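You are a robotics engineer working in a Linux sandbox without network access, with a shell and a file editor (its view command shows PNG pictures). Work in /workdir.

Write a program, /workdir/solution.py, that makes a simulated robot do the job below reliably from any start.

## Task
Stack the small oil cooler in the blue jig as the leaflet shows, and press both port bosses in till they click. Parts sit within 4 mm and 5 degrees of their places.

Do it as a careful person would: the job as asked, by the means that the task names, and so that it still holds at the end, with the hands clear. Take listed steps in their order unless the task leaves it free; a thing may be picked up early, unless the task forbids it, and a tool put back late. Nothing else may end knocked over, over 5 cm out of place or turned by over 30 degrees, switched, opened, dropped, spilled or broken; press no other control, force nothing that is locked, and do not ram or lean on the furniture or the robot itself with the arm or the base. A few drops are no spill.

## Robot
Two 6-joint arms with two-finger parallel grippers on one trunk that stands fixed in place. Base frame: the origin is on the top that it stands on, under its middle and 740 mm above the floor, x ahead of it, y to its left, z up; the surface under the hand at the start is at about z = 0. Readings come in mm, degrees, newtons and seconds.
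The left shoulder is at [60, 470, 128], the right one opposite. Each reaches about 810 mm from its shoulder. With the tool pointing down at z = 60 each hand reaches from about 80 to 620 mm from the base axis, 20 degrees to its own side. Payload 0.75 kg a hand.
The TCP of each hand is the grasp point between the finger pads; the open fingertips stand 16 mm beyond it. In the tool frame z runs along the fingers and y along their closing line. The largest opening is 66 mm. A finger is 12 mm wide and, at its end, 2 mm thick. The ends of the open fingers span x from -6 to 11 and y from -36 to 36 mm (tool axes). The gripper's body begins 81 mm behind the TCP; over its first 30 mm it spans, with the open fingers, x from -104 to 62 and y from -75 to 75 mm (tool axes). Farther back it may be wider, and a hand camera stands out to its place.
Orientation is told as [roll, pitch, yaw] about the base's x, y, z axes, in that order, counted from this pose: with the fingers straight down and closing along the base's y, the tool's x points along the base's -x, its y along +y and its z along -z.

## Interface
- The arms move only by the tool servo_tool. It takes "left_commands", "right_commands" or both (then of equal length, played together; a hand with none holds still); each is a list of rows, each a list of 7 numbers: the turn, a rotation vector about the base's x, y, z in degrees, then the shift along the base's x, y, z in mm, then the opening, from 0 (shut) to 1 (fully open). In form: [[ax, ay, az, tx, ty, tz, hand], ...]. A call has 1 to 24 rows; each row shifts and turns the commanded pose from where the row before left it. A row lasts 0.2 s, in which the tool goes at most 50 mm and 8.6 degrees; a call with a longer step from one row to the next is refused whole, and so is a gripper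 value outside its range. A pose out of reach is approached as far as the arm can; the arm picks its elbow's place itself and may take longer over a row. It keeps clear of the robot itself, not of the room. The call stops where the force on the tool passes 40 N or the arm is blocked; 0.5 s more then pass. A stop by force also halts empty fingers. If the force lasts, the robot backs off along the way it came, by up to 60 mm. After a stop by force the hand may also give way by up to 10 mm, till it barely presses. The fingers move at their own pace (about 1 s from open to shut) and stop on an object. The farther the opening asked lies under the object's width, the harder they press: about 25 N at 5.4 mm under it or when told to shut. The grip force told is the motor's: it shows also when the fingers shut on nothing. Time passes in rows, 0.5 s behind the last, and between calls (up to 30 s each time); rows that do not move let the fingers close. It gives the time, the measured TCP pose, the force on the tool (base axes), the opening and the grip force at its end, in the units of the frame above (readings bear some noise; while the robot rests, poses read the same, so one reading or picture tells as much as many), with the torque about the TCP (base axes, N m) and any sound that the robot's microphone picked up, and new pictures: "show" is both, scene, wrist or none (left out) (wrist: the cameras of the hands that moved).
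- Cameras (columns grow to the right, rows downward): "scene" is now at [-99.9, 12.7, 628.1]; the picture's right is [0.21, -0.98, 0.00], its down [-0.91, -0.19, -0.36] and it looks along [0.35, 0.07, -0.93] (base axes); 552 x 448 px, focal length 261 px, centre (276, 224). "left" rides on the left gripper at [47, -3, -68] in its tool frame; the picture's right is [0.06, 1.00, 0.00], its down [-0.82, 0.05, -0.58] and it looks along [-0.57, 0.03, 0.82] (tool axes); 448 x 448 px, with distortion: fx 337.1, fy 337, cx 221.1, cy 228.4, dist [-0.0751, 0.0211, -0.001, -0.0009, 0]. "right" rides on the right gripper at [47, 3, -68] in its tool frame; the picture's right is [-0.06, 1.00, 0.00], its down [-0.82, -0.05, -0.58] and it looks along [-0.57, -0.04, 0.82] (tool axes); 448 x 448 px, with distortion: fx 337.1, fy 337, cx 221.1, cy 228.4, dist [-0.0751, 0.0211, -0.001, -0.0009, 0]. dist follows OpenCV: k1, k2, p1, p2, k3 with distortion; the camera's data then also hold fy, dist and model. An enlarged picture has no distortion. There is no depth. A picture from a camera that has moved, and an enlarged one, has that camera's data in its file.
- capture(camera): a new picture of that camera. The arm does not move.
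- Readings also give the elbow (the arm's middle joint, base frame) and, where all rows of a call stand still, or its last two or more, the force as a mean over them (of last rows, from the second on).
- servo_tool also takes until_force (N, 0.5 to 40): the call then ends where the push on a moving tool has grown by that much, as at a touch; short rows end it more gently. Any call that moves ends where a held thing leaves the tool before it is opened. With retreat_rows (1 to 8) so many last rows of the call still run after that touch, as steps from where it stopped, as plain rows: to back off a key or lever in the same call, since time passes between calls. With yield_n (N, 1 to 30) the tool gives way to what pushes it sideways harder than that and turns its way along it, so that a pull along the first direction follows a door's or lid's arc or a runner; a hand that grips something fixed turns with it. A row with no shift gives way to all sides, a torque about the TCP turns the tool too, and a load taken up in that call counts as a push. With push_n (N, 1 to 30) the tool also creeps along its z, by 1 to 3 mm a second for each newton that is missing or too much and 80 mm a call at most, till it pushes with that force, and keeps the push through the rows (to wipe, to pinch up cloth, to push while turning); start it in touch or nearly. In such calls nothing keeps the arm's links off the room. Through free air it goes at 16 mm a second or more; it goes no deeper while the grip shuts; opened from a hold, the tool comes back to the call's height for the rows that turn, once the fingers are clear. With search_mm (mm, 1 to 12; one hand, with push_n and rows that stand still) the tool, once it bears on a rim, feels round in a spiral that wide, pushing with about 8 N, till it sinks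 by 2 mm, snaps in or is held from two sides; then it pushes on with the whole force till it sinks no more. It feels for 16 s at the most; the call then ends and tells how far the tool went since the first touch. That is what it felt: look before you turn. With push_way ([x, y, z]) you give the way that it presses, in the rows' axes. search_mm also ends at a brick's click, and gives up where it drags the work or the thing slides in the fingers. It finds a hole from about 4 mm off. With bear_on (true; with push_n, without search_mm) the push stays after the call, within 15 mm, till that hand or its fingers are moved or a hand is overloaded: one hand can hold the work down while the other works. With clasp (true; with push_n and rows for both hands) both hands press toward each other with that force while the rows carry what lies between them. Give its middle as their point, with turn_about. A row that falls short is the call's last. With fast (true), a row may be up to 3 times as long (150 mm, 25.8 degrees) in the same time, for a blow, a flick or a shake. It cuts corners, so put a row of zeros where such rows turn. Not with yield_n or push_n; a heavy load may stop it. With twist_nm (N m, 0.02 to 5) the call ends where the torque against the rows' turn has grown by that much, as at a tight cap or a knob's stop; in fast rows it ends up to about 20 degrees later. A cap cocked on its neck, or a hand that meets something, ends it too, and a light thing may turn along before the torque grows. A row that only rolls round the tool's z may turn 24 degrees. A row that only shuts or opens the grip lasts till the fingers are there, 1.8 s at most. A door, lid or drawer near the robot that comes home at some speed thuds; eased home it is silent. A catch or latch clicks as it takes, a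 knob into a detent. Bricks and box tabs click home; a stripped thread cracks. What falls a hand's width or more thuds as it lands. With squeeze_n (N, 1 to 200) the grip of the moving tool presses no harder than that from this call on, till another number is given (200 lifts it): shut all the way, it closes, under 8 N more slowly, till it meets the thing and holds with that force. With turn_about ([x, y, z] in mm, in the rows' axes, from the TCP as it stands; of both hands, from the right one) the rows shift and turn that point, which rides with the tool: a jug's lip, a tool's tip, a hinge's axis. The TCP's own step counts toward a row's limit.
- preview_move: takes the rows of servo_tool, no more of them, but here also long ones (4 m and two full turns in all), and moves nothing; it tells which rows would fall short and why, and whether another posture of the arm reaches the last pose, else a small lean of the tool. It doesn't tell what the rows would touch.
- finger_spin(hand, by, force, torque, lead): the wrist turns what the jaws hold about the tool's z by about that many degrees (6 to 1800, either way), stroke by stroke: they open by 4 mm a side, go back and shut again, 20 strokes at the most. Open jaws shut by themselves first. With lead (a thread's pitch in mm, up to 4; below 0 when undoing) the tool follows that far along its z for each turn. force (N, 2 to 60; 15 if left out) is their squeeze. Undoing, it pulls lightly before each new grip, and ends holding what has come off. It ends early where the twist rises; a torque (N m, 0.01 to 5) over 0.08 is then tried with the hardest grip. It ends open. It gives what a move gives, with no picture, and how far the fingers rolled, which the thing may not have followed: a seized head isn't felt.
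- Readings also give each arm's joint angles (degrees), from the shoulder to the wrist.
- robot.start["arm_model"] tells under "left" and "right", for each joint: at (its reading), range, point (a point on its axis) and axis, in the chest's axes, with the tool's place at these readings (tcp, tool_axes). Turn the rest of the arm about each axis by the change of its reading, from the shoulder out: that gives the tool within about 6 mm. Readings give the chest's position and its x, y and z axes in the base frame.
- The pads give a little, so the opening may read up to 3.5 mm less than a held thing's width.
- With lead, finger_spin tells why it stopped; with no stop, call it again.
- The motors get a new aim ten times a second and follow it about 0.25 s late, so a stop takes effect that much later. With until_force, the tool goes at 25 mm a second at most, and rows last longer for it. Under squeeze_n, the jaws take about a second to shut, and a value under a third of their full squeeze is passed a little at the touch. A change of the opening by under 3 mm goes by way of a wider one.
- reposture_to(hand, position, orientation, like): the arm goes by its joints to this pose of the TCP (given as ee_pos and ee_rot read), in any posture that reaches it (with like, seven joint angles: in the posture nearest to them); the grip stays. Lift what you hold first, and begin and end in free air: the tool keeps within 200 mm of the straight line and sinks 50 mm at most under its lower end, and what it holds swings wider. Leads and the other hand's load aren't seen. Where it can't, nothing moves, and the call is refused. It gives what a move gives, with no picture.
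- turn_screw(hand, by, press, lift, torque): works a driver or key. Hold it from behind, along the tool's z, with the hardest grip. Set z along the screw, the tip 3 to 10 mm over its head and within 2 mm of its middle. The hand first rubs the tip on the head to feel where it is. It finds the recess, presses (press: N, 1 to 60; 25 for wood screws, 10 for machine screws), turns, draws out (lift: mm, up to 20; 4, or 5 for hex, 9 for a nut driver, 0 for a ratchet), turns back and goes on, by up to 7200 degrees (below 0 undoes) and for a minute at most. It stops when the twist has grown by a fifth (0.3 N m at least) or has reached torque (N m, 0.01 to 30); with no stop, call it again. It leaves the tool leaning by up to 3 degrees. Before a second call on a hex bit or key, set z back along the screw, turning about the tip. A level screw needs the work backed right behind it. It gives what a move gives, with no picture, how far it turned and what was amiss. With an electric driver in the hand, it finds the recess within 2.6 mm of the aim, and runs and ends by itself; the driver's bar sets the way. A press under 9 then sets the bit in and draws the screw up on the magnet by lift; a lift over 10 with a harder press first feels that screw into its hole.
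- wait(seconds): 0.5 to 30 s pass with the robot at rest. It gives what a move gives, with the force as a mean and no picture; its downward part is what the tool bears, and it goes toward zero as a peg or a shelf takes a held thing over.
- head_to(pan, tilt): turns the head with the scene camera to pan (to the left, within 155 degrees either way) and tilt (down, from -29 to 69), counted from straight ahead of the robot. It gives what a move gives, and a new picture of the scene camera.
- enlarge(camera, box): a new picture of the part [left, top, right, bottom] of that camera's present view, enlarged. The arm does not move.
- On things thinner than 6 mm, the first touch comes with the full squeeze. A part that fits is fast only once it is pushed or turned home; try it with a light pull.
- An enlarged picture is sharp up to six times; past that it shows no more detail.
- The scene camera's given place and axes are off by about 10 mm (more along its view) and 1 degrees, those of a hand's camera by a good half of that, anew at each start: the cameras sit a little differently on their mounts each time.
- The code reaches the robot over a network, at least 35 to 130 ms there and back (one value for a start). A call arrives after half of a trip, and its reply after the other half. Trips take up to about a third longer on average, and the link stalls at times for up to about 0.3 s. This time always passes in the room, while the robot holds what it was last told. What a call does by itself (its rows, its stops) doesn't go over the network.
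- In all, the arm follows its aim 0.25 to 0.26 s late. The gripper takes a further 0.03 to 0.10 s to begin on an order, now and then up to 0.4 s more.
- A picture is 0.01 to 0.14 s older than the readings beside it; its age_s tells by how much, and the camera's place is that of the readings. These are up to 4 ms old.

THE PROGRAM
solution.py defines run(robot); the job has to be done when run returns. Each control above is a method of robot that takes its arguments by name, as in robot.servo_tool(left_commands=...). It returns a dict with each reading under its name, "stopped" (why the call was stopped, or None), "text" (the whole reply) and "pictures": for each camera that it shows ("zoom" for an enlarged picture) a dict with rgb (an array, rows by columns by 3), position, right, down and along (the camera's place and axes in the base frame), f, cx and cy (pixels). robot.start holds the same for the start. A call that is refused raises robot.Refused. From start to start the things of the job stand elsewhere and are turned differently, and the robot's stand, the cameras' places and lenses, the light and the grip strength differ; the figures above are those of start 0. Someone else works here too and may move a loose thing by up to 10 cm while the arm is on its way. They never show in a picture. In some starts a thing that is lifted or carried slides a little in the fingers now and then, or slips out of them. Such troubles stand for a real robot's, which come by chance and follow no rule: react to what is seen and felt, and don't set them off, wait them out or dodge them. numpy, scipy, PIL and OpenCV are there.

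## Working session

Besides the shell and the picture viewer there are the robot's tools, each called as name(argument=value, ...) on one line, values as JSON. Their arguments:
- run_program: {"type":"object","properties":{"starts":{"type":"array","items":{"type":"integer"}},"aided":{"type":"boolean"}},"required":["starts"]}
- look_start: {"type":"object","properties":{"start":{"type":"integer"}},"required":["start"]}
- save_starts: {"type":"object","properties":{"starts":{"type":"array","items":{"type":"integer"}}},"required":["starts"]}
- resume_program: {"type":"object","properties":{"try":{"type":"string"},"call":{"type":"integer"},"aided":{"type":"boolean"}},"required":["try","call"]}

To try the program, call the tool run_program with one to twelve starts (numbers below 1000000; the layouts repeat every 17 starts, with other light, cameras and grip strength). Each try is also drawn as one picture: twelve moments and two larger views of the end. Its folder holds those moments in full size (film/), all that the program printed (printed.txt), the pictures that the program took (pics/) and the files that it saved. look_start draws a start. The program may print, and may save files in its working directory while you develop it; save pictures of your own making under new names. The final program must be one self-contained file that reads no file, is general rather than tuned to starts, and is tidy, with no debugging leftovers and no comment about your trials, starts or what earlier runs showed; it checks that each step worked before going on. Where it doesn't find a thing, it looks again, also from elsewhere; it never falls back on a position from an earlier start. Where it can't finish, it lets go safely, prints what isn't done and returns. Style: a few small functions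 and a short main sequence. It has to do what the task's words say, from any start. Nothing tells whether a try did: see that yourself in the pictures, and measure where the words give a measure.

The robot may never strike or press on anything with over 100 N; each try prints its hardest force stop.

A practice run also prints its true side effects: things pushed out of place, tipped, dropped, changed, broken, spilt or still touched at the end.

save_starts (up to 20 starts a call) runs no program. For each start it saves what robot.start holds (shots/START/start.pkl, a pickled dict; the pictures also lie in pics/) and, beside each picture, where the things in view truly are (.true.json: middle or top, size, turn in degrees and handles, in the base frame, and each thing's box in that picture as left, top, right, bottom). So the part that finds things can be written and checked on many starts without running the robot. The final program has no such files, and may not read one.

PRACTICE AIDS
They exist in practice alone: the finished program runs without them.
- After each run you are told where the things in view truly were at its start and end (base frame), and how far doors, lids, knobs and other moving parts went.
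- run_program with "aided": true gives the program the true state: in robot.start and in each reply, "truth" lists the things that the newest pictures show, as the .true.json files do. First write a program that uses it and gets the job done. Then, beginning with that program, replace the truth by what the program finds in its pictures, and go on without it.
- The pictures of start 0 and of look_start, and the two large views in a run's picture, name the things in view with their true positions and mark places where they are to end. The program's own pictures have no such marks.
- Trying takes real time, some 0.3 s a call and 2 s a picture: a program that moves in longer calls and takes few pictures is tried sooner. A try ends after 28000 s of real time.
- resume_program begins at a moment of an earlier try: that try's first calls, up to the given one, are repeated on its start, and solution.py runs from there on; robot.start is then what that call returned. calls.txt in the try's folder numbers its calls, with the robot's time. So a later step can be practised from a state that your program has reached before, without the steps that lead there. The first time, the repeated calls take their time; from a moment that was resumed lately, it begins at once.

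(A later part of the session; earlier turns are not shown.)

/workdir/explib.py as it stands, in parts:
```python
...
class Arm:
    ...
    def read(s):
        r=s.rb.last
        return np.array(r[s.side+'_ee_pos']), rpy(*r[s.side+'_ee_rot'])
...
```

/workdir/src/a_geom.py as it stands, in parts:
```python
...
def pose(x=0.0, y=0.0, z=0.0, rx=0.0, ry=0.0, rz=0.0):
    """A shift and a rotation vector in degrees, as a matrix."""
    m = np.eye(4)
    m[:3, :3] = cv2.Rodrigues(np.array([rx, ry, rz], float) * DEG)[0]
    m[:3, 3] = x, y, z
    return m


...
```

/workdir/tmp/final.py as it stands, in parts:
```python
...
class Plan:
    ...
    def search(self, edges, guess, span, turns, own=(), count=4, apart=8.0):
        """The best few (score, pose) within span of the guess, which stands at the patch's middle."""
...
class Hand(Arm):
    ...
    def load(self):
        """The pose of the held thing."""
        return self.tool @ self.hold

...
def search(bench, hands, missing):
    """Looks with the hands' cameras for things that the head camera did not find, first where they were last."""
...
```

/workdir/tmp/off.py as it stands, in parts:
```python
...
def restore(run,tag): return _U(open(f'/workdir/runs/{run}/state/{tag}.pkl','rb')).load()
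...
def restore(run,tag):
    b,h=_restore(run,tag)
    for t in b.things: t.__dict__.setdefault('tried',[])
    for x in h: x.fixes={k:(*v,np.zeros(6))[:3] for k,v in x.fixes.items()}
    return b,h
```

```bash
cd /workdir && grep -v scan runs/042_start93/log.txt | awk '/== side plate/{c++} c>=2' | head -70 | cut -c1-230
```

```text
339 == side plate 2 left 0.0 [ 0.  0. 76.] 0 0 152.0
343   fit098 fit_group 0.7 [-0.3  0.6 -0.1 -0.2  0.7 -0.1] [0.5 0.5 1.  0.4 0.2 0.2]
346 gripped t 542.7 gap 34.7 F [0.4, 0.0, 0.0] fix [-0.1  8.2 -3.8] [ 0.9 -0.1 -2.4] 
347 lifted t 545.7 gap 34.7 F [1.3, -1.1, 0.2] fix [-0.1  8.2 -3.8] [ 0.9 -0.1 -2.4] 
348   fit099 see_held 0.69 [-0.5 -0.2 -2.6  0.4  0.9  0. ] [0.5 0.2 0.6 0.3 0.4 0.8]
350 over t 550.3 gap 34.7 F [0.0, 0.6, -0.2] err [-0.6  2.8  0.9  0.2  0.2  0.8] fix [ 0.8  1.  -4.3] [-0.4  0.9 -1.6] 
351   fit100 see_held 0.56 [-0.1 -0.  -0.7 -0.2  0.4 -0. ] [0.4 0.2 0.6 0.3 0.4 0.5]
351   fit101 see_held 0.67 [-0.  -0.1 -4.2 -0.2 -0.  -0.1] [0.4 0.2 0.6 0.3 0.4 1.1]
351   fit102 see_held 0.66 [ 0.1 -0.1 -4.4 -0.2  0.1 -0.1] [0.5 0.2 0.6 0.3 0.4 1.1]
353   fit103 see_held 0.68 [ 0.1  0.  -0.2 -0.   0.1 -0. ] [0.4 0.2 0.5 0.3 0.3 0.5]
353   fit104 fit_group 0.7 [ 0.2  1.1 -0.5  0.  -0.3  0.1] [0.5 0.4 0.4 0.3 0.2 0.4]
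354   fit105 measure 0.53 [ 0.  0. -0. -0. -0. -0.] [0.5 0.6 0.7 0.4 0.4 0.6]
354 first t 553.4 gap 34.7 F [-0.5, 3.2, -1.2] err [-1.6 -1.2  2.7 -0.1  0.3 -0.6] fix [-0.2 -0.3 -3.7] [-0.5  1.2 -1.7] 
356   fit106 see_held 0.66 [ 0.1  0.  -0.1 -0.  -0.2 -0. ] [0.4 0.2 0.5 0.3 0.4 0.5]
356   fit107 fit_group 0.71 [ 0.3 -0.5  0.2 -0.  -0.   0. ] [0.4 0.3 0.3 0.2 0.2 0.2]
357   fit108 measure 0.72 [-0.3 -0.   0.1 -0.   0.1 -0. ] [0.5 0.6 0.7 0.4 0.4 0.5]
357 hover t 556.5 gap 34.7 F [-0.5, 2.4, -0.6] err [ 0.   0.2 -0.6 -0.1 -0.1  0. ] fix [ 0.2 -0.3 -3.8] [-0.5  1.3 -1.7] 
358 lowered 8.0 t 559.2 gap 34.7 F [1.3, -2.4, 1.8] err [-0.1 -0.3  7.8  0.1 -0.3 -0. ] fix [ 0.2 -0.3 -3.8] [-0.5  1.3 -1.7] 
359 lowered -2 t 560.8 gap 34.7 F [-0.8, 2.0, 1.1] err [ 0.  -0.4  0.   0.2 -0.6 -0. ] fix [ 0.2 -0.3 -3.8] [-0.5  1.3 -1.7] 
364   fit109 shows 0.9 [-0.5 -0.4 -0.   0.1 -1.  -0.1] [0.7 1.1 0.5 0.5 0.4 0.6]
364 side plate 2 placed 1 [-0.5 -0.4 -0.   0.1 -1.  -0.1]
364 checkpoint 9
366 == fin strip 7 right -10.0 [ 0.  0. 73.] 0 0 152.0
372   fit110 visit 0.91 [-5.3  4.  -1.1 -0.3  0.8 -0. ] 
372   fit111 fit_group 0.83 [ 0.1  0.1 -0.5  0.  -0.3  0. ] [0.3 0.3 0.9 0.4 0.6 0.2]
376   fit112 fit_group 0.87 [ 0.6 -1.4  0.1  0.2 -0.   0. ] [0.2 0.3 0.8 0.4 0.5 0.4]
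381 gripped t 594.3 gap 34.9 F [0.3, -0.7, 0.1] fix [-2.2  3.7 -1.5] [-2.   0.4  4.5] 
382 lifted t 597.3 gap 34.9 F [0.3, 0.9, 0.4] fix [-2.2  3.7 -1.5] [-2.   0.4  4.5] 
383   fit113 see_held 0.82 [-0.1  0.1 -0.1  0.1 -0.4  0.1] [0.3 0.3 1.  0.6 0.6 0.7]
386 over t 606.4 gap 34.9 F [1.6, 5.4, 3.2] err [ 1.2  1.3 -1.2  1.5 -1.9 -0.5] fix [-6.5  3.  -3.1] [-2.3  0.6  4.4] 
387   fit114 see_held 0.92 [0.1 0.  0.1 0.1 0.  0. ] [0.2 0.2 0.7 0.4 0.5 0.4]
390   fit115 see_held 0.91 [-0. -0.  0.  0. -0.  0.] [0.2 0.2 0.7 0.4 0.5 0.4]
390   fit116 fit_group 0.7 [ 1.9  0.6  1.6  0.8  0.4 -0.3] [0.3 0.4 0.5 0.3 0.2 0.2]
390 first t 608.3 gap 34.9 F [2.8, 9.2, 3.0] err [-1.9  3.5 -5.   0.3 -1.6 -0.1] fix [-3.2  6.9 -4.5] [-1.6  1.2  4.4] 
399   fit117 see_held 0.9 [-0.   0.   0.   0.1  0.1  0. ] [0.2 0.2 0.7 0.4 0.5 0.4]
399   fit118 fit_group 0.7 [-0.  -0.2 -0.  -0.   0.1  0. ] [0.2 0.3 0.4 0.2 0.2 0.2]
399 hover t 619.3 gap 34.9 F [-2.2, -4.8, -4.6] err [-1.2  0.5  2.1 -0.1 -0.1  0.2] fix [-3.1  7.2 -4.4] [-1.7  1.3  4.4] 
407   fit119 see_held 0.89 [-0. -0.  0. -0.  0.  0.] [0.2 0.2 0.7 0.4 0.5 0.4]
407   fit120 fit_group 0.69 [ 0.6 -0.  -0.4 -0.   0.1  0. ] [0.2 0.3 0.4 0.2 0.2 0.2]
407 hover t 627.8 gap 34.9 F [-1.8, -3.7, -4.1] err [ 1.1 -0.4 -4.  -0.2 -0.  -0. ] fix [-3.2  8.1 -4. ] [-1.7  1.3  4.4] 
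412   fit121 see_held 0.9 [-0.  -0.  -0.   0.1  0.1  0. ] [0.2 0.2 0.7 0.4 0.5 0.4]
412   fit122 fit_group 0.68 [ 0.4  0.2 -0.3  0.   0.2 -0.1] [0.2 0.4 0.5 0.2 0.2 0.2]
412 hover t 632.3 gap 34.9 F [-0.1, -2.5, -2.7] err [-0.5  0.4  1.6  0.2  0.3  0. ] fix [-3.3  9.2 -3.6] [-1.7  1.5  4.3] 
413 lowered 80 t 634.9 gap 34.9 F [0.2, 1.3, -0.1] err [-0.6  0.2 78.7  0.2  0.1  0.1] fix [-3.3  9.2 -3.6] [-1.7  1.5  4.3] 
414 lowered 20 t 637.7 gap 34.9 F [1.0, 1.9, 0.3] err [ 2.  -1.1 15.6 -0.   0.1 -0.3] fix [-3.3  9.2 -3.6] [-1.7  1.5  4.3] 
418 lowered -2 t 644.1 gap 34.9 F [0.0, 0.7, 0.1] err [ 2.4 -1.1 -0.7  0.   0.1 -0. ] fix [-3.3  9.2 -3.6] [-1.7  1.5  4.3] 
423   fit123 shows 0.92 [ 1.1 -0.8 -0.   0.1 -0.1  0.2] [0.7 0.8 0.5 0.5 0.6 0.9]
423 fin strip 7 placed 1 [ 1.1 -0.8 -0.   0.1 -0.1  0.2]
423 checkpoint 10
425 == fin strip 6 right 10.0 [ 0.  0. 73.] 0 180 152.0
430   fit124 fit_group 0.88 [-0.5  0.1  0.4 -0.1  0.1  0.1] [0.4 0.3 1.  0.5 0.5 0.7]
433 gripped t 669.4 gap 35.1 F [1.2, -0.1, 1.5] fix [-1.9  3.6 -2. ] [-1.8  0.4  4.5] 
434 lifted t 672.4 gap 35.1 F [3.2, 3.5, 2.6] fix [-1.9  3.6 -2. ] [-1.8  0.4  4.5] 
435   fit125 see_held 0.78 [ 0.9  0.1 -0.9 -0.6 -1.4  0.1] [0.5 0.3 0.8 0.5 1.  0.8]
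437 over t 677.2 gap 35.1 F [-1.8, -7.1, -3.5] err [ 3.7  1.6 -1.3  1.8 -1.7  0.5] fix [-3.3  9.2 -3.6] [-1.7  1.5  4.3] 
438   fit126 see_held 0.83 [ 0.   0.2  0.1 -0.1 -0.5  0. ] [0.4 0.2 0.6 0.3 0.7 0.5]
444   fit127 see_held 0.83 [-0.1  0.1  0.2  0.1 -0.3  0. ] [0.4 0.2 0.6 0.3 0.7 0.5]
444   fit128 fit_group 0.77 [ 0.1  0.9 -1.7  0.2 -0.1  0.2] [0.5 0.5 1.9 0.4 0.5 0.9]
444 first t 683.2 gap 35.1 F [0.8, -0.8, -1.5] err [ 0.4 -0.4  2.7 -0.1 -0.3 -0.5] fix [-3.6  9.5 -1.9] [-2.   1.5  4.5] 
450   fit129 see_held 0.81 [-0.   0.   0.1  0.1 -0.3  0. ] [0.4 0.2 0.6 0.4 0.7 0.5]
450   fit130 fit_group 0.74 [ 0.2 -0.  -0.1  0.   0.   0. ] [0.3 0.3 0.9 0.3 0.3 0.4]
450 hover t 689.9 gap 35.1 F [-0.4, -0.1, 0.8] err [-0.4  0.3  1.4  0.1  0.   0. ] fix [-3.7  9.3 -1.7] [-2.   1.5  4.5] 
451 lowered 80 t 692.5 gap 35.1 F [1.2, 3.7, -0.1] err [-0.4 -0.1 82.  -0.2 -0.2  0. ] fix [-3.7  9.3 -1.7] [-2.   1.5  4.5] 
452 lowered 20 t 695.5 gap 35.1 F [-0.2, 0.6, 0.2] err [-1.2 -0.  21.3 -0.  -0.3  0.5] fix [-3.7  9.3 -1.7] [-2.   1.5  4.5] 
454 lowered -2 t 699.1 gap 35.1 F [-1.0, -4.1, -0.6] err [-0.4 -0.4  0.8 -0.3 -0.6  0.5] fix [-3.7  9.3 -1.7] [-2.   1.5  4.5] 
459   fit131 shows 0.86 [-1.1 -0.   0.  -0.   0.   0.1] [0.8 0.9 0.5 0.5 0.6 0.9]
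459 fin strip 6 placed 1 [-1.1 -0.   0.  -0.   0.   0.1]
459 checkpoint 11
461 == fin strip 5 right 10.0 [ 0.  0. 73.] 0 180 152.0
465   fit132 fit_group 0.86 [-0.1  0.1 -0.5  0.1  0.1  0. ] [0.4 0.3 0.8 0.4 0.4 0.5]
```

View /workdir/runs/042_start93/film.png

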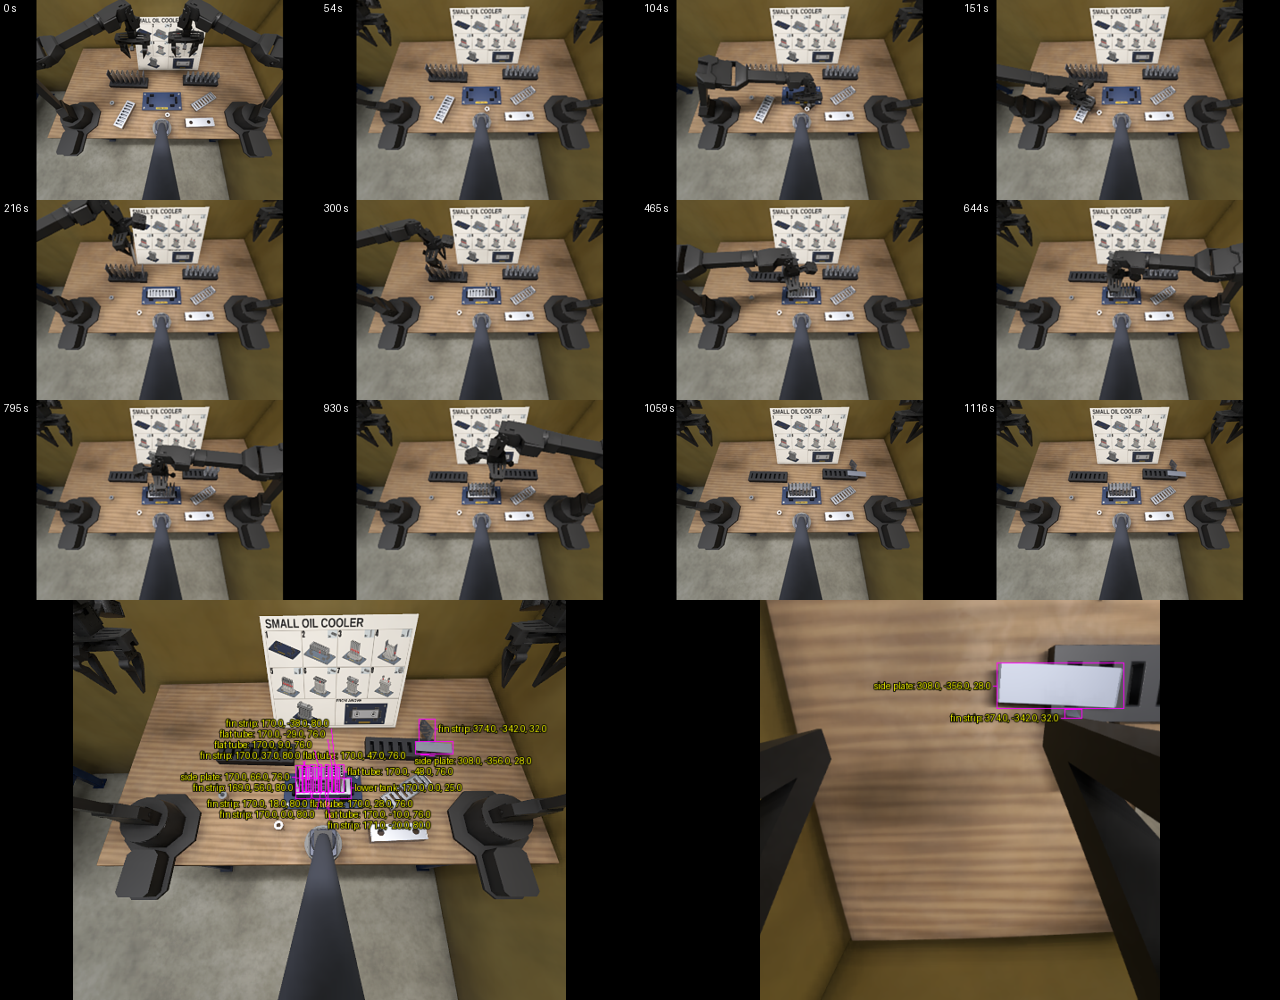

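```bash
cd /workdir && grep -v scan runs/042_start93/log.txt | awk '/== fin strip 2/{c++} c>=1' | head -95 | cut -c1-210
```

```text
566 == fin strip 2 right 0.0 [ 0.  0. 73.] 0 180 152.0
570   fit158 fit_group 0.83 [ 0.   0.   0.3  0.1  0.  -0.1] [0.2 0.3 0.8 0.4 0.3 0.3]
574 gripped t 861.7 gap 34.9 F [-1.1, -1.0, -0.8] fix [-2.4  3.  -1.3] [-1.9  0.2  4.2] 
575 lifted t 864.6 gap 34.9 F [2.2, 1.7, 0.6] fix [-2.4  3.  -1.3] [-1.9  0.2  4.2] 
576   fit159 see_held 0.77 [-0.1  0.8 -0.4 -0.  -0.5  0.2] [0.4 0.3 1.  0.5 0.8 0.8]
578 over t 869.4 gap 34.9 F [-2.3, -4.7, -3.8] err [-3.1  2.4 -1.2  0.   0.2 -0. ] fix [-3.   7.9 -3.4] [-1.9  1.2  4.5] 
579   fit160 see_held 0.84 [-0.1  0.1  0.  -0.1 -0.   0.1] [0.3 0.2 0.7 0.4 0.6 0.5]
583   fit161 see_held 0.84 [-0.   0.   0.  -0.1 -0.1  0.1] [0.3 0.2 0.7 0.4 0.6 0.5]
583   fit162 fit_group 0.63 [-0.5  0.7  1.3  0.   0.1 -0.2] [0.3 0.4 0.6 0.2 0.3 0.3]
583 first t 872.7 gap 34.9 F [-0.1, 0.3, -0.8] err [ 1.6 -0.2  0.5  0.1 -0.4  0.3] fix [-2.5  7.8 -4.8] [-1.9  1.1  4.3] 
590   fit163 see_held 0.82 [ 0.   0.   0.  -0.  -0.1  0. ] [0.3 0.2 0.7 0.4 0.6 0.5]
590   fit164 fit_group 0.62 [ 0.2 -0.2 -0.1 -0.  -0.   0. ] [0.2 0.3 0.5 0.2 0.2 0.2]
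590 hover t 881.1 gap 34.9 F [-0.9, -1.2, -1.8] err [-0.6 -0.5 -0.6 -0.1  0.1 -0. ] fix [-2.5  7.7 -4.7] [-1.9  1.1  4.4] 
591 lowered 80 t 883.7 gap 34.9 F [-0.7, -1.1, -3.9] err [ 0.4  0.8 79.3 -0.1 -0.  -0. ] fix [-2.5  7.7 -4.7] [-1.9  1.1  4.4] 
592 lowered 20 t 886.5 gap 34.9 F [-0.1, -1.2, -1.4] err [ 0.2  0.5 19.2 -0.  -0.2  0.4] fix [-2.5  7.7 -4.7] [-1.9  1.1  4.4] 
593 lowered -2 t 888.7 gap 34.9 F [0.3, -0.2, 0.2] err [-0.1 -0.4 -0.  -0.3 -0.4  0.3] fix [-2.5  7.7 -4.7] [-1.9  1.1  4.4] 
598   fit165 shows 0.9 [-1.4  0.3  0.  -0.  -0.2  0.1] [0.7 0.9 0.5 0.5 0.6 0.8]
598 fin strip 2 placed 1 [-1.4  0.3  0.  -0.  -0.2  0.1]
598 checkpoint 15
600 == fin strip 1 right 0.0 [ 0.  0. 73.] 0 180 152.0
604   fit166 fit_group 0.78 [-0.2  0.5 -0.3 -0.1  0.   0.1] [0.3 0.3 0.9 0.4 0.3 0.2]
610 gripped t 911.5 gap 35.2 F [-0.4, 0.6, -0.9] fix [-1.8  3.  -0.9] [-1.8  0.3  4.3] 
611 lifted t 914.5 gap 35.2 F [-1.8, 0.1, -2.6] fix [-1.8  3.  -0.9] [-1.8  0.3  4.3] 
612   fit167 see_held 0.77 [ 0.2  0.7 -0.2 -0.1 -0.4  0.1] [0.4 0.3 1.  0.5 0.8 0.8]
614 over t 919.2 gap 35.2 F [-0.5, -5.5, -3.6] err [-0.2 -0.7  2.4 -0.4 -0.2 -0.2] fix [-2.5  7.7 -4.7] [-1.9  1.1  4.4] 
615   fit168 see_held 0.85 [-0.   0.1  0.1 -0.1 -0.1  0.1] [0.3 0.2 0.7 0.4 0.6 0.5]
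618   fit169 see_held 0.85 [-0.   0.   0.1 -0.1 -0.1  0. ] [0.3 0.2 0.6 0.4 0.6 0.5]
618   fit170 fit_group 0.65 [-0.8  0.2 -0.9  0.1 -0.4 -0.1] [0.4 0.4 0.7 0.2 0.3 0.3]
618 first t 921.1 gap 35.2 F [-1.0, -4.8, -2.8] err [ 0.3  1.3 -2.3  0.   0.4  0.5] fix [-2.7 10.6 -3.8] [-2.1  1.5  4.3] 
624   fit171 see_held 0.83 [-0.  -0.   0.1 -0.1 -0.   0. ] [0.3 0.2 0.7 0.4 0.6 0.5]
624   fit172 fit_group 0.63 [ 0.4 -0.2  0.2 -0.   0.1  0. ] [0.3 0.4 0.5 0.2 0.2 0.2]
624 hover t 927.8 gap 35.2 F [0.3, 0.9, -0.2] err [-0.3 -0.   0.4  0.3  0.4 -0.1] fix [-2.7  9.8 -4.1] [-2.   1.4  4.3] 
625 lowered 80 t 930.4 gap 35.2 F [-0.3, 2.2, 8.8] err [ 3.9 -0.3 92.3 -0.4 -2.  -0. ] fix [-2.7  9.8 -4.1] [-2.   1.4  4.3] 
628   fit173 see_held 0.84 [-0.   0.   0.  -0.  -0.1  0.1] [0.3 0.2 0.7 0.4 0.6 0.5]
628   fit174 fit_group 0.68 [-2.  -0.1  0.1  0.  -0.9  0.1] [0.4 0.4 0.6 0.2 0.3 0.2]
628 first t 932.2 gap 35.2 F [0.3, -2.4, -2.1] err [ 3.  -0.4  3.  -0.1  0.5  0.1] fix [-2.9 16.4 -4.2] [-2.3  2.3  4.4] 
632   fit175 see_held 0.85 [-0.   0.   0.  -0.  -0.1  0. ] [0.3 0.2 0.6 0.4 0.6 0.5]
632   fit176 fit_group 0.65 [ 0.6  0.1 -0.3  0.  -0.1  0.1] [0.3 0.3 0.5 0.2 0.2 0.2]
632 hover t 936.3 gap 35.2 F [0.3, -1.0, -2.0] err [-1.3  0.3  0.4  0.1  0.2 -0.3] fix [-2.8 16.2 -3.9] [-2.3  2.4  4.5] 
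635   fit177 see_held 0.84 [-0.   0.   0.   0.  -0.1  0. ] [0.3 0.2 0.7 0.4 0.6 0.5]
635   fit178 fit_group 0.64 [-0.2  0.1 -0.1  0.  -0.1 -0. ] [0.3 0.3 0.5 0.2 0.2 0.2]
635 hover t 937.8 gap 35.2 F [0.3, 2.4, 0.1] err [ 0.4 -0.2  0.2  0.  -0.1  0.1] fix [-2.8 16.7 -3.8] [-2.4  2.5  4.5] 
636 lowered 80 t 940.4 gap 35.2 F [0.4, 0.1, 0.6] err [-0.7 -0.4 79.2 -0.1  0.2  0.2] fix [-2.8 16.7 -3.8] [-2.4  2.5  4.5] 
637 lowered 20 t 943.2 gap 35.2 F [0.6, 1.6, 10.3] err [ 1.7  0.1 24.6 -0.1 -0.9  0.2] fix [-2.8 16.7 -3.8] [-2.4  2.5  4.5] 
644 !! stopped in row 5 (right hand): the force on the tool passed its limit at 43 N (the readings are from after the stop); the commanded pose is now the measured one
644 !! trouble the right arm did not get there: stopped in row 5 (right hand): the force on the tool passed its limit at 43 N (the readings are from after the stop); the commanded pose is now the measured one
647 over t 961.4 gap 35.3 F [1.5, 0.7, -0.1] err [ 3.2 -8.3  3.8 -1.8 -0.7  0.1] fix [-1.8  3.  -0.9] [-1.8  0.3  4.3] 
648   fit179 see_held 0.67 [-0.8  0.5  1.3  0.5  2.6 -0.1] [0.4 0.3 0.7 0.4 0.7 0.5]
648   fit180 see_held 0.45 [-1.4  0.3  0.8  0.2  2.2 -0.2] [0.4 0.3 0.8 0.4 0.7 0.5]
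648   fit181 see_held 0.7 [-1.1  0.1  1.8  1.5  5.  -0.3] [0.7 0.4 1.3 0.6 1.1 1.4]
648   fit182 see_held 0.58 [-1.7 -0.1  1.3  1.9  3.3 -8.4] [0.6 0.3 1.4 0.5 1.  1.9]
648   fit183 see_held 0.71 [-1.8  0.   3.2  1.5  4.2 -0.2] [0.8 0.4 1.6 0.6 1.1 1.2]
648   fit184 see_held 0.7 [-4.2 -0.2  9.5  1.3  1.2  0.4] [0.7 0.4 1.6 0.6 1.  1.4]
653   fit185 see_held 0.39 [ 1.6  0.9  1.2  0.8  0.9 -0.1] [0.5 0.3 0.8 0.4 1.  0.5]
653   fit186 see_held 0.47 [-2.9 -0.  -0.2  0.9  1.  -0.2] [0.4 0.2 0.7 0.4 1.  0.5]
653   fit187 fit_group 0.72 [-0.3  0.7 -0.2 -0.   0.1 -0.2] [0.6 0.9 1.9 1.1 0.6 0.3]
653 first t 967.4 gap 35.0 F [0.7, 3.4, 22.6] err [ 0.5 -3.4 12.4 -1.1 -0.9  0.3] fix [-1.   2.6 -0.8] [-1.7  0.2  4. ] 
660   fit188 see_held 0.27 [-0.3 -0.1  0.1  0.4  0.3  0. ] [0.7 0.3 0.9 0.4 1.  0.5]
660   fit189 see_held 0.27 [-0.3 -0.1  0.1  0.4  0.3  0. ] [0.7 0.3 0.9 0.4 1.  0.5]
660   fit190 fit_group 0.6 [ 0.1  0.4  0.1  0.  -0.  -0. ] [0.4 0.5 0.8 0.4 0.3 0.2]
660 hover t 975.3 gap 34.9 F [1.6, 2.5, 21.6] err [ 0.   0.3 -0.  -0.2  0.4  0.1] fix [-0.6  2.8 -0.8] [-1.7  0.3  4. ] 
661 lowered 7.0 t 977.9 gap 34.9 F [0.4, 1.3, 4.5] err [-7.7 12.7 -6.4  3.   1.7 -0.1] fix [-0.6  2.8 -0.8] [-1.7  0.3  4. ] 
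662 lowered 20 t 980.0 gap 34.9 F [1.3, 0.0, -1.3] err [-8.2 10.8  7.   2.5  1.9 -0.1] fix [-0.6  2.8 -0.8] [-1.7  0.3  4. ] 
666 lowered -2 t 986.4 gap 34.9 F [2.1, -0.8, 2.1] err [-4.   2.  -5.7  1.   0.9  0.3] fix [-0.6  2.8 -0.8] [-1.7  0.3  4. ] 
674 stances [84. 63. 50. 49.]
675 stances [87. 74. 44. 50.]
675 recovered [array([ 164.3, -254.1,  122.4]), array([  31.3, -205.7,   92.1]), array([150.1, 303.1,   0.1]), array([ 55. , 127.4,   2.1])]
677 == fin strip 1 right 10.0 [ 0.  0. 73.] 0 180 152.0
681   fit191 fit_group 0.57 [-3.  -0.1 -0.6 -0.4 -0.4 -0.1] [1.2 0.5 1.2 0.6 0.4 0.2]
690 gripped t 1021.9 gap 0.0 F [0.6, 1.7, 1.5] fix [ 1.1  7.4 -0.1] [-2.   0.8  4.1] 
690 !! trouble the fingers missed the fin strip 1
698 stances [84. 63. 50. 50.]
699 stances [87. 73. 44. 50.]
699 recovered [array([ 164.3, -254.1,  122.4]), array([  31.3, -205.7,   92.1]), array([150.1, 303.1,   0.1]), array([ 55. , 127.4,   2. ])]
701 == fin strip 1 right -10.0 [ 0.  0. 73.] 0 180 152.0
705   fit192 fit_group 0.53 [ 2.7 -0.4  1.1  0.3  0.4 -0.1] [0.7 0.5 1.2 0.6 0.4 0.2]
708 gripped t 1048.9 gap 0.0 F [0.7, 1.3, 0.6] fix [-0.7  3.1 -0.9] [-1.8  0.3  4. ] 
708 !! trouble the fingers missed the fin strip 1
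716 stances [85. 63. 50. 49.]
717 stances [87. 74. 44. 50.]
717 recovered [array([ 164.3, -254.1,  122.4]), array([  31.3, -205.7,   92.1]), array([150.1, 303.1,   0.1]), array([ 55. , 127.4,   2. ])]
719 == fin strip 1 right 20.0 [ 0.  0. 73.] 0 180 152.0
723   fit193 fit_group 0.63 [-1.6  0.6 -1.  -1.  -0.  -0.2] [0.9 0.6 1.1 0.6 0.3 0.3]
727 gripped t 1077.5 gap 0.1 F [1.2, 1.3, -1.4] fix [3.9 4.6 0.1] [-1.8  1.3  4.1] 
727 !! trouble the fingers missed the fin strip 1
735 stances [84. 63. 50. 50.]
736 stances [87. 74. 44. 51.]
736 recovered [array([ 164.3, -254.1,  122.4]), array([  31.3, -205.7,   92.1]), array([150.1, 303.1,   0.1]), array([ 55.1, 127.4,   2. ])]
738 == fin strip 1 right -20.0 [ 0.  0. 73.] 0 0 152.0
742   fit194 fit_group 0.57 [-2.2 -1.5  1.3  0.5  0.2 -0.3] [0.4 0.5 1.6 0.5 0.7 0.3]
745 gripped t 1104.9 gap 0.0 F [-0.6, 0.5, 0.3] fix [ 0.2  6.1 -0.9] [-2.   0.7  4.1] 
745 !! trouble the fingers missed the fin strip 1
752 cpu 145
```

```bash
cd /workdir && grep -v scan runs/042_start87/log.txt | awk '/== fin strip 6/{c++} /== fin strip 5/{c=0} c>=1' | head -40 | cut -c1-210
```

```text
425 == fin strip 6 right 0.0 [ 0.  0. 73.] 0 180 151.99999999999997
429   fit144 fit_group 0.86 [-0.1 -0.4 -0.3  0.  -0.1  0. ] [0.2 0.3 0.7 0.4 0.4 0.5]
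433 gripped t 672.8 gap 35.0 F [0.9, 1.5, 0.7] fix [-5.3 -5.6 -0. ] [ 2.5 -2.  -1.2] 
434 lifted t 675.8 gap 35.0 F [0.5, 0.6, -1.0] fix [-5.3 -5.6 -0. ] [ 2.5 -2.  -1.2] 
435   fit145 see_held 0.82 [-0.2  0.5 -0.3  0.1 -0.2  0.2] [0.5 0.2 0.9 0.5 1.  0.8]
437 over t 680.6 gap 35.0 F [-1.3, -8.7, -5.0] err [-0.6  1.9  2.4  0.2 -0.1 -0.1] fix [-2.  -2.5  2.5] [ 2.  -1.6 -1.4] 
438   fit146 see_held 0.83 [-0.3  0.  -0.  -0.  -0.2 -0. ] [0.4 0.2 0.7 0.4 0.7 0.5]
441   fit147 see_held 0.84 [-0.   0.   0.1 -0.  -0.1 -0. ] [0.4 0.2 0.7 0.3 0.7 0.5]
441   fit148 fit_group 0.71 [-0.1 -0.5  0.4 -0.1  0.1 -0.1] [0.3 0.4 1.5 0.3 0.3 0.5]
441 first t 682.1 gap 35.0 F [0.4, 4.8, 2.8] err [ 0.5 -0.1 -2.1 -0.1 -0.1 -0. ] fix [-1.7 -2.6  2.1] [ 2.2 -1.7 -1.5] 
445   fit149 see_held 0.86 [-0.   0.   0.1 -0.  -0.1 -0. ] [0.4 0.2 0.6 0.3 0.7 0.5]
445   fit150 fit_group 0.71 [-0.1 -0.2  0.  -0.   0.   0. ] [0.2 0.3 0.8 0.2 0.3 0.3]
445 hover t 686.2 gap 35.0 F [-0.3, 2.7, 0.1] err [-0.4 -0.4 -1.3  0.   0.1 -0.1] fix [-1.9 -2.5  2. ] [ 2.2 -1.7 -1.5] 
446 lowered 80 t 689.0 gap 35.0 F [0.1, -0.7, -1.6] err [-0.1  1.  78.2  0.   0.2  0.2] fix [-1.9 -2.5  2. ] [ 2.2 -1.7 -1.5] 
447 lowered 20 t 691.8 gap 35.0 F [0.6, -0.2, 0.9] err [-1.4 -1.  20.7 -0.1 -0.  -0. ] fix [-1.9 -2.5  2. ] [ 2.2 -1.7 -1.5] 
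450 lowered -2 t 696.6 gap 35.0 F [0.8, 5.3, 9.5] err [ 1.7  3.6  0.7  0.3 -0.6  0.1] fix [-1.9 -2.5  2. ] [ 2.2 -1.7 -1.5] 
455   fit151 shows 0.93 [ 0.2  3.3 -0.1 -0.2  0.1  0.1] [0.5 0.8 0.5 0.5 0.5 0.7]
455 fin strip 6 placed 1 [ 0.2  3.3 -0.1 -0.2  0.1  0.1]
455 checkpoint 11
```

```bash
cd /workdir && cat explib.py | head -40; cat > tmp/calls.py <<'E'
import sys,pickle,numpy as np
np.set_printoptions(precision=1,suppress=True,linewidth=200)
L=pickle.load(open(f'/workdir/runs/{sys.argv[1]}/log.pkl','rb')); side=sys.argv[2]
for i in range(int(sys.argv[3]),int(sys.argv[4])+1):
    n,k,r=L[i][:3]
    if n!='servo_tool': print(i,n); continue
    rows=np.array(k.get(side+'_commands',[[0]*7]))
    print(i,len(rows),'cmd',rows[:,3:6].sum(0),rows[:,:3].sum(0),'pos',np.array(r[side+'_ee_pos']),'rot',np.array(r[side+'_ee_rot']),'F',r[side+'_wrist_force'],'T',r[side+'_torque'],'gap',r[side+'_finger_gap'],r[side+'_grip_force'],r.get('heard',''))
E
python3 tmp/calls.py 042_start93 right 624 646; echo; python3 tmp/calls.py 042_start87 right 445 453
```

```text
import numpy as np, json, pickle, time
from scipy.spatial.transform import Rotation as Rot
R0=np.diag([-1.,1,-1])
def rpy(r,p,y): return Rot.from_euler('xyz',[r,p,y],degrees=True).as_matrix()@R0
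class Log:
    def __init__(s,robot):
        s.robot=robot; s.log=[('start',{},s.strip(robot.start))]; s.last=robot.start; s.Refused=robot.Refused; s.start=robot.start
    def strip(s,r):
        r=dict(r)
        if 'pictures' in r: r['pictures']={c:{k:v for k,v in p.items() if k!='rgb'} for c,p in r['pictures'].items()}
        return r
    def __getattr__(s,name):
        def f(**kw):
            t=time.time()
            r=getattr(s.robot,name)(**kw)
            q=s.strip(r); q['real']=time.time()-t
            s.log.append((name,kw,q))
            if 'left_ee_pos' in r: s.last=r
            for l in r.get('text','').split('\n'):
                if 'note' in s.__dict__ and any(w in l for w in ('leant','heard','stopped in','out of reach, app')): s.note('!!',l[:200])
            return r
        return f
    def save(s): pickle.dump(s.log,open('log.pkl','wb'))
class Arm:
    def __init__(s,rb,side):
        s.rb=rb; s.side=side; s.p,s.R=s.read(); s.g=1
    def read(s):
        r=s.rb.last
        return np.array(r[s.side+'_ee_pos']), rpy(*r[s.side+'_ee_rot'])
    def go(s,p=None,R=None,g=None,step=30,hold=1,**kw):
        p=s.p if p is None else np.array(p,float); R=s.R if R is None else R; g=s.g if g is None else g
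        d=p-s.p; w=Rot.from_matrix(R@s.R.T).as_rotvec(degrees=True)
        n=int(max(1,np.ceil(np.linalg.norm(d)/step),np.ceil(np.linalg.norm(w)/8)))
        rows=[[*map(float,w/n),*map(float,d/n),g]]*n+[[0,0,0,0,0,0,g]]*hold
        for i in range(0,len(rows),24):
            r=s.rb.servo_tool(**{s.side+'_commands':rows[i:i+24]},**kw)
            if r['stopped']: print('STOP',r['stopped']); break
        s.p,s.R,s.g=p,R,g
        return r
    def show(s,tag=''):
624 enlarge
625 9 cmd [ -0.6  -1.4 -11.5] [ 1.2 -0.4 -0.1] pos [165.8 -55.2 220.8] rot [ 1.3 -3.7 94. ] F [-0.3, 2.2, 8.8] T [0.02, 0.06, 0.0] gap 35.2 21.7 
626 6 cmd [ 0.3  1.1 23. ] [-0.8  0.2  0.1] pos [166.5 -55.8 239.4] rot [ 1.7 -2.1 94.4] F [0.3, -2.4, -2.1] T [-0.02, 0.05, 0.01] gap 35.2 22.0 
627 capture
628 enlarge
629 7 cmd [-0.3 -5.2 -7.2] [ 1.4 -0.  -0.2] pos [166.  -58.2 226.9] rot [ 1.9 -3.  94.3] F [0.3, 3.4, 0.2] T [0.03, -0.05, 0.04] gap 35.2 21.7 
630 3 cmd [ 0.5 -0.5 -2.5] [-0.8 -0.  -0.1] pos [166.  -60.  226.6] rot [ 1.9 -2.5 93.9] F [0.3, -1.0, -2.0] T [0.14, 0.03, 0.0] gap 35.2 22.3 
631 capture
632 enlarge
633 3 cmd [-0.1  1.1 -0.2] [ 0.4 -0.1  0.3] pos [166.3 -59.  226.3] rot [ 1.8 -2.8 94.3] F [0.3, 2.4, 0.1] T [0.02, 0.04, 0.01] gap 35.2 22.0 
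634 capture
635 enlarge
636 9 cmd [ -0.2  -0.  -22.2] [-0.7  0.1 -0.2] pos [166.3 -59.7 207.2] rot [ 1.7 -2.5 94.2] F [0.4, 0.1, 0.6] T [0.0, -0.03, 0.01] gap 35.2 22.2 
637 11 cmd [  0.3  -0.4 -59.9] [ 0.   0.1 -0.3] pos [166.1 -58.8 152.8] rot [ 1.6 -3.5 93.8] F [0.6, 1.6, 10.3] T [0.05, -0.22, -0.03] gap 35.2 21.9 
638 4 cmd [ 0.  -0.2  0.5] [-0.1 -0.1  0.1] pos [166.2 -59.4 152.7] rot [ 1.6 -3.3 93.9] F [-0.1, 0.9, 7.9] T [0.09, -0.18, -0.02] gap 35.2 22.1 
639 4 cmd [-0.   0.6 -3.3] [-0.3  0.2 -0.2] pos [166.4 -59.3 152.6] rot [ 1.5 -3.3 93.8] F [1.3, 2.6, 9.9] T [-0.24, -0.13, 0.01] gap 35.2 22.2 
640 4 cmd [ 0.2  0.2 -2.9] [-0.4 -0.  -0.2] pos [166.6 -59.1 152.5] rot [ 1.4 -3.3 93.8] F [-0.2, -0.4, 11.9] T [-0.02, -0.29, 0.03] gap 35.2 21.5 
641 4 cmd [-0.  -0.6 -2.3] [-0.5  0.  -0.1] pos [166.6 -59.5 152.4] rot [ 1.4 -3.2 93.7] F [-0.1, 0.4, 12.7] T [0.02, -0.31, -0.01] gap 35.2 21.5 
642 4 cmd [-0.3  0.4 -2.7] [-0.2  0.2  0.1] pos [166.9 -59.3 152.1] rot [ 1.3 -3.2 93.7] F [0.3, 1.8, 17.0] T [-0.29, -0.26, 0.01] gap 35.2 22.0 
643 4 cmd [-0.5  0.5 -2.6] [-0.2  0.2 -0.1] pos [167.2 -59.1 152. ] rot [ 1.3 -3.2 93.6] F [-0.3, 1.4, 18.9] T [-0.32, -0.29, 0.04] gap 35.2 21.9 
644 9 cmd [ -0.5  -1.3 -24.3] [-0.3  0.2 -0.2] pos [166.8 -57.3 150.9] rot [ 0.7 -4.6 93.7] F [-1.6, -2.7, -1.0] T [0.15, 0.04, -0.02] gap 35.3 22.1 
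645 11 cmd [ 0.2  3.3 72.1] [-1.8 -0.3  0.2] pos [169.  -52.8 221.3] rot [ 0.6 -2.5 94.1] F [-0.4, -1.0, -1.4] T [-0.01, 0.05, -0.02] gap 35.3 21.8 
646 preview_move

445 enlarge
446 9 cmd [ -0.3   0.9 -17.9] [ 0.  -0.   0.5] pos [125.6 -10.8 201.2] rot [-2.2  2.2 88.5] F [0.1, -0.7, -1.6] T [0.17, -0.08, 0.01] gap 35.0 20.6 
447 11 cmd [  1.2   1.4 -66.2] [-0.8  0.1  0.3] pos [127.4 -12.4 143.7] rot [-2.3  2.  88.7] F [0.6, -0.2, 0.9] T [0.02, -0.04, 0.01] gap 35.0 20.7 
448 4 cmd [-0.5  0.4  0.3] [0.3 0.2 0.1] pos [127.3 -12.1 142.5] rot [-2.3  1.8 88.8] F [1.2, 5.0, 1.3] T [-0.17, -0.01, -0.03] gap 35.0 20.6 
449 3 cmd [-0.6 -0.5  2.1] [0.4 0.1 0.1] pos [127.1 -12.1 142.4] rot [-2.3  1.8 88.9] F [0.0, 2.3, -0.7] T [0.03, -0.01, 0.0] gap 35.0 20.8 
450 8 cmd [ -1.1   0.6 -25.3] [-0.8  0.1  0.1] pos [123.3 -10.1 123.6] rot [-1.9  1.4 89. ] F [0.8, 5.3, 9.5] T [-0.05, -0.02, -0.01] gap 35.0 20.6 
451 1 cmd [0. 0. 0.] [0. 0. 0.] pos [123.2 -11.1 122.5] rot [-1.8  1.6 89. ] F [1.1, 1.7, 1.0] T [-0.01, -0.02, -0.01] gap 53.9 0.1 
452 8 cmd [-2.6 -0.8 54.8] [ 1.3  0.2 -0.3] pos [121.8 -12.  165.3] rot [-1.5  2.1 88.8] F [-0.1, 3.7, -0.4] T [-0.03, -0.04, -0.03] gap 53.9 0.1 
453 preview_move
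```

```bash
cd /workdir && cat > tmp/fs.py <<'E'
import re,glob,sys,numpy as np
np.set_printoptions(precision=1,suppress=True,linewidth=200)
rows=[]
for f in sorted(sum([glob.glob(f'/workdir/runs/{r}_*/log.txt') for r in sys.argv[1:]],[])):
    cur=None;k=0
    for l in open(f):
        if ' == ' in l:
            cur=dict(f=f.split('/')[-2],name=l.split('==')[1][:32],n=0) if 'fin' in l else None
        if l.split()[1:2]==['checkpoint']: k=int(l.split()[2])
        if not cur: continue
        cur['k']=k
        m=re.search(r'^(\d+) lowered (\S+) .* F \[(.*?)\] err \[(.*?)\]',l)
        if m:
            cur[m[2]]=(int(m[1]),np.array(eval(m[3])),np.array(m[4].split(),float)); cur['n']+=m[2]=='80'
        m=re.search(r'placed 1 \[(.*?)\]',l)
        if m and '-2' in cur: cur['seen']=np.array(m[1].split(),float); rows.append(cur); cur=None
print(len(rows),'retries',sum(r['n']>1 for r in rows))
A=np.array([[r['20'][2][2],r['20'][1][2],r['-2'][2][0],r['-2'][2][1],r['-2'][2][2],r['-2'][1][2],r['seen'][0],r['seen'][1],r['-2'][0]-r['20'][0]-1] for r in rows])
for n,c in zip('h20 F20 x y h Fz seenx seeny settles'.split(),A.T): print(n,np.percentile(c,[0,1,5,25,50,75,95,99,100]))
print('corr',np.corrcoef(A[:,3],A[:,7])[0,1])
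for r,a in zip(rows,A):
    if abs(a[7])>2.2 or abs(a[3])>2.5 or a[0]>23.5 or a[4]>4: print(r['f'],r['k'],r['name'],r['20'][0],a)
E
python3 tmp/fs.py 039 040 042
```

```text
244 retries 30
h20 [15.4 16.9 18.5 19.8 20.6 21.5 23.  24.7 25.7]
F20 [-3.1 -2.9 -2.2 -0.5  0.6  1.5  2.4  2.9  8.5]
x [-7.1 -4.4 -1.5 -0.6 -0.1  0.5  1.7  2.5  2.9]
y [-1.8 -1.4 -0.7 -0.1  0.2  0.7  1.5  2.1  3.6]
h [-2.4 -2.1 -1.8 -0.5  0.5  1.2  2.1  9.7 17.5]
Fz [-2.8 -2.3 -1.   1.6  4.4  7.1 10.  12.7 16.6]
seenx [-2.3 -2.2 -1.7 -0.8 -0.1  0.4  1.   1.6  2.2]
seeny [-1.3 -1.2 -0.8 -0.   0.5  0.9  1.6  2.3  3.3]
settles [0. 0. 0. 0. 1. 3. 4. 6. 6.]
corr 0.6488806559405006
039_start46 9  fin strip 7 right 20.0 [ 0.  0. 363 [25.7 -1.3  0.9 -0.8 -0.2  4.6 -0.8 -0.7  3. ]
039_start48 10  fin strip 6 right 0.0 [ 0.  0.  403 [23.6  1.3 -0.8 -0.1  2.9  0.1  0.5  0.8  0. ]
039_start49 9  fin strip 7 right -10.0 [ 0.  0 359 [23.5  5.4 -6.1  1.4 13.9 16.6  0.8  0.5  5. ]
039_start49 11  fin strip 5 right 10.0 [ 0.  0. 444 [19.3 -0.6 -0.7  1.   1.4  1.8 -1.1  2.4  0. ]
039_start56 9  fin strip 1 right -20.0 [ 0.  0 366 [23.9 -0.7  0.5  0.2  3.1 -2.4  1.8  0.8  0. ]
040_start58 13  fin strip 4 right 10.0 [ 0.  0. 535 [17.5 -2.9 -0.1  1.   0.3  6.6 -1.   2.3  2. ]
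040_start63 9  fin strip 7 right 20.0 [ 0.  0. 385 [24.5  8.5 -1.2  1.9  0.4  5.8 -1.   1.2  1. ]
040_start68 10  fin strip 7 right 10.0 [ 0.  0. 431 [24.1  1.6  1.   0.9  1.1  6.5  0.2  1.4  1. ]
042_start84 11  fin strip 5 right 0.0 [ 0.  0.  432 [21.7  1.5  2.6 -0.5  4.1 10.6 -0.2  0.5  1. ]
042_start86 9  fin strip 1 right -20.0 [ 0.  0 350 [21.5  2.4 -7.1  1.3 17.5 13.8  1.2  0.9  3. ]
042_start86 12  fin strip 5 right 10.0 [ 0.  0. 454 [18.  -0.5  0.2  2.6  0.6  1.  -1.7  2.3  2. ]
042_start87 10  fin strip 6 right 0.0 [ 0.  0.  447 [20.7  0.9  1.7  3.6  0.7  9.5  0.2  3.3  2. ]
042_start89 13  fin strip 3 right 10.0 [ 0.  0. 576 [24.8 -1.2 -0.2 -0.2 -2.2  1.9  1.   0.5  2. ]
042_start90 9  fin strip 1 right -20.0 [ 0.  0 351 [25.5  0.8 -6.8  0.6 16.8 14.7 -0.4  1.   3. ]
```

```bash
cd /workdir && cat tmp/off.py; cat > tmp/fs2.py <<'E'
import sys; sys.argv=['x','042']
exec(open('/workdir/tmp/fs.py').read().split("print(len(rows)")[0])
exec(open('/workdir/tmp/off.py').read())
T={82:[169,170,168,169,169,169,170],83:[170,169,169,168,167,169,168],84:[171,169,170,170,169,170,169],85:[170,169,171,169,169,169,169],
86:[170,169,168,167,169,169,169],87:[120,116,120,120,120,120,119],88:[171,170,171,170,170,169,170],89:[120,120,119,119,120,117,119],
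90:[172,169,170,169,170,169,170],91:[121,120,120,121,120,120,121],92:[169,169,169,169,169,169,170],93:[169,170,170,170,171,170,None]}
out=[]
for r in rows:
    s=int(r['f'].split('start')[1]); t=T[s][r['k']-9]
    b,h=restore(r['f'],r['k']+1)
    fin=[f for f in b.fins if f.name in r['name']][0]; sg=fin.pose[0,1]
    tank=(b.tank.pose-b.jig.pose)[0,3]
    out.append([s,r['k'],t-(170 if t>150 else 120),sg*r['20'][2][1],sg*r['-2'][2][1],sg*r['seen'][1],tank,r['-2'][1][2]])
A=np.array(out); print(A.mean(0)); print(A.std(0))
np.set_printoptions(precision=2)
print(np.corrcoef(A[:,2:].T)[0])
for cols in ([4],[4,6],[5],[5,6],[4,5,6]):
    X=np.c_[A[:,cols],np.ones(len(A))]; c=np.linalg.lstsq(X,A[:,2],rcond=None)[0]; print(cols,c,(A[:,2]-X@c).std())
print(A[abs(A[:,2])>=2])
E
python3 tmp/fs2.py
```

```text
import sys; sys.path.insert(0,'/workdir')
import pickle,glob,numpy as np
np.set_printoptions(precision=1,suppress=True,linewidth=200)
src=''.join(open(p).read() for p in sorted(glob.glob('/workdir/src/[a-w]_*.py')))
exec(compile(src,'sol','exec'),globals())
class RB:
    def preview_move(s,**k): return {'text':'ok'}
_rb=RB()
class _U(pickle.Unpickler):
    def persistent_load(s,k): return _rb if k=='robot' else globals()[k]
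def restore(run,tag): return _U(open(f'/workdir/runs/{run}/state/{tag}.pkl','rb')).load()
def note(*a): print(*a)
def dbg(*a): pass
_restore=restore
def restore(run,tag):
    b,h=_restore(run,tag)
    for t in b.things: t.__dict__.setdefault('tried',[])
    for x in h: x.fixes={k:(*v,np.zeros(6))[:3] for k,v in x.fixes.items()}
    return b,h
[87.4 12.  -0.5 -0.6 -0.4 -0.5  0.2  4.2]
[3.4 2.  1.  0.9 0.8 0.7 0.3 3.7]
[ 1.   -0.18  0.72  0.92  0.41  0.07]
[4] [ 0.89 -0.2 ] 0.6870783951213948
[4, 6] [ 0.9   1.36 -0.43] 0.5364441419134652
[5] [1.28 0.06] 0.38909286932675696
[5, 6] [ 1.21  0.71 -0.1 ] 0.3217784279055433
[4, 5, 6] [ 0.13  1.09  0.78 -0.12] 0.315844866994522
[[82.   11.   -2.   -0.   -1.9  -1.6  -0.33  9.6 ]
 [83.   12.   -2.   -0.8  -1.1  -1.6  -0.22  1.5 ]
 [83.   13.   -3.   -0.7  -1.5  -1.8  -0.22  8.  ]
 [83.   15.   -2.   -1.1  -0.8  -1.1  -0.22  7.9 ]
 [86.   11.   -2.   -1.2  -1.5  -1.5   0.09  3.5 ]
 [86.   12.   -3.   -1.4  -2.6  -2.3   0.09  1.  ]
 [87.   10.   -4.    1.   -3.6  -3.3   0.28  9.5 ]
 [89.   14.   -3.    0.5  -2.1  -2.2   0.03  2.4 ]
 [90.    9.    2.   -0.8   0.6   1.    0.64 14.7 ]]
```

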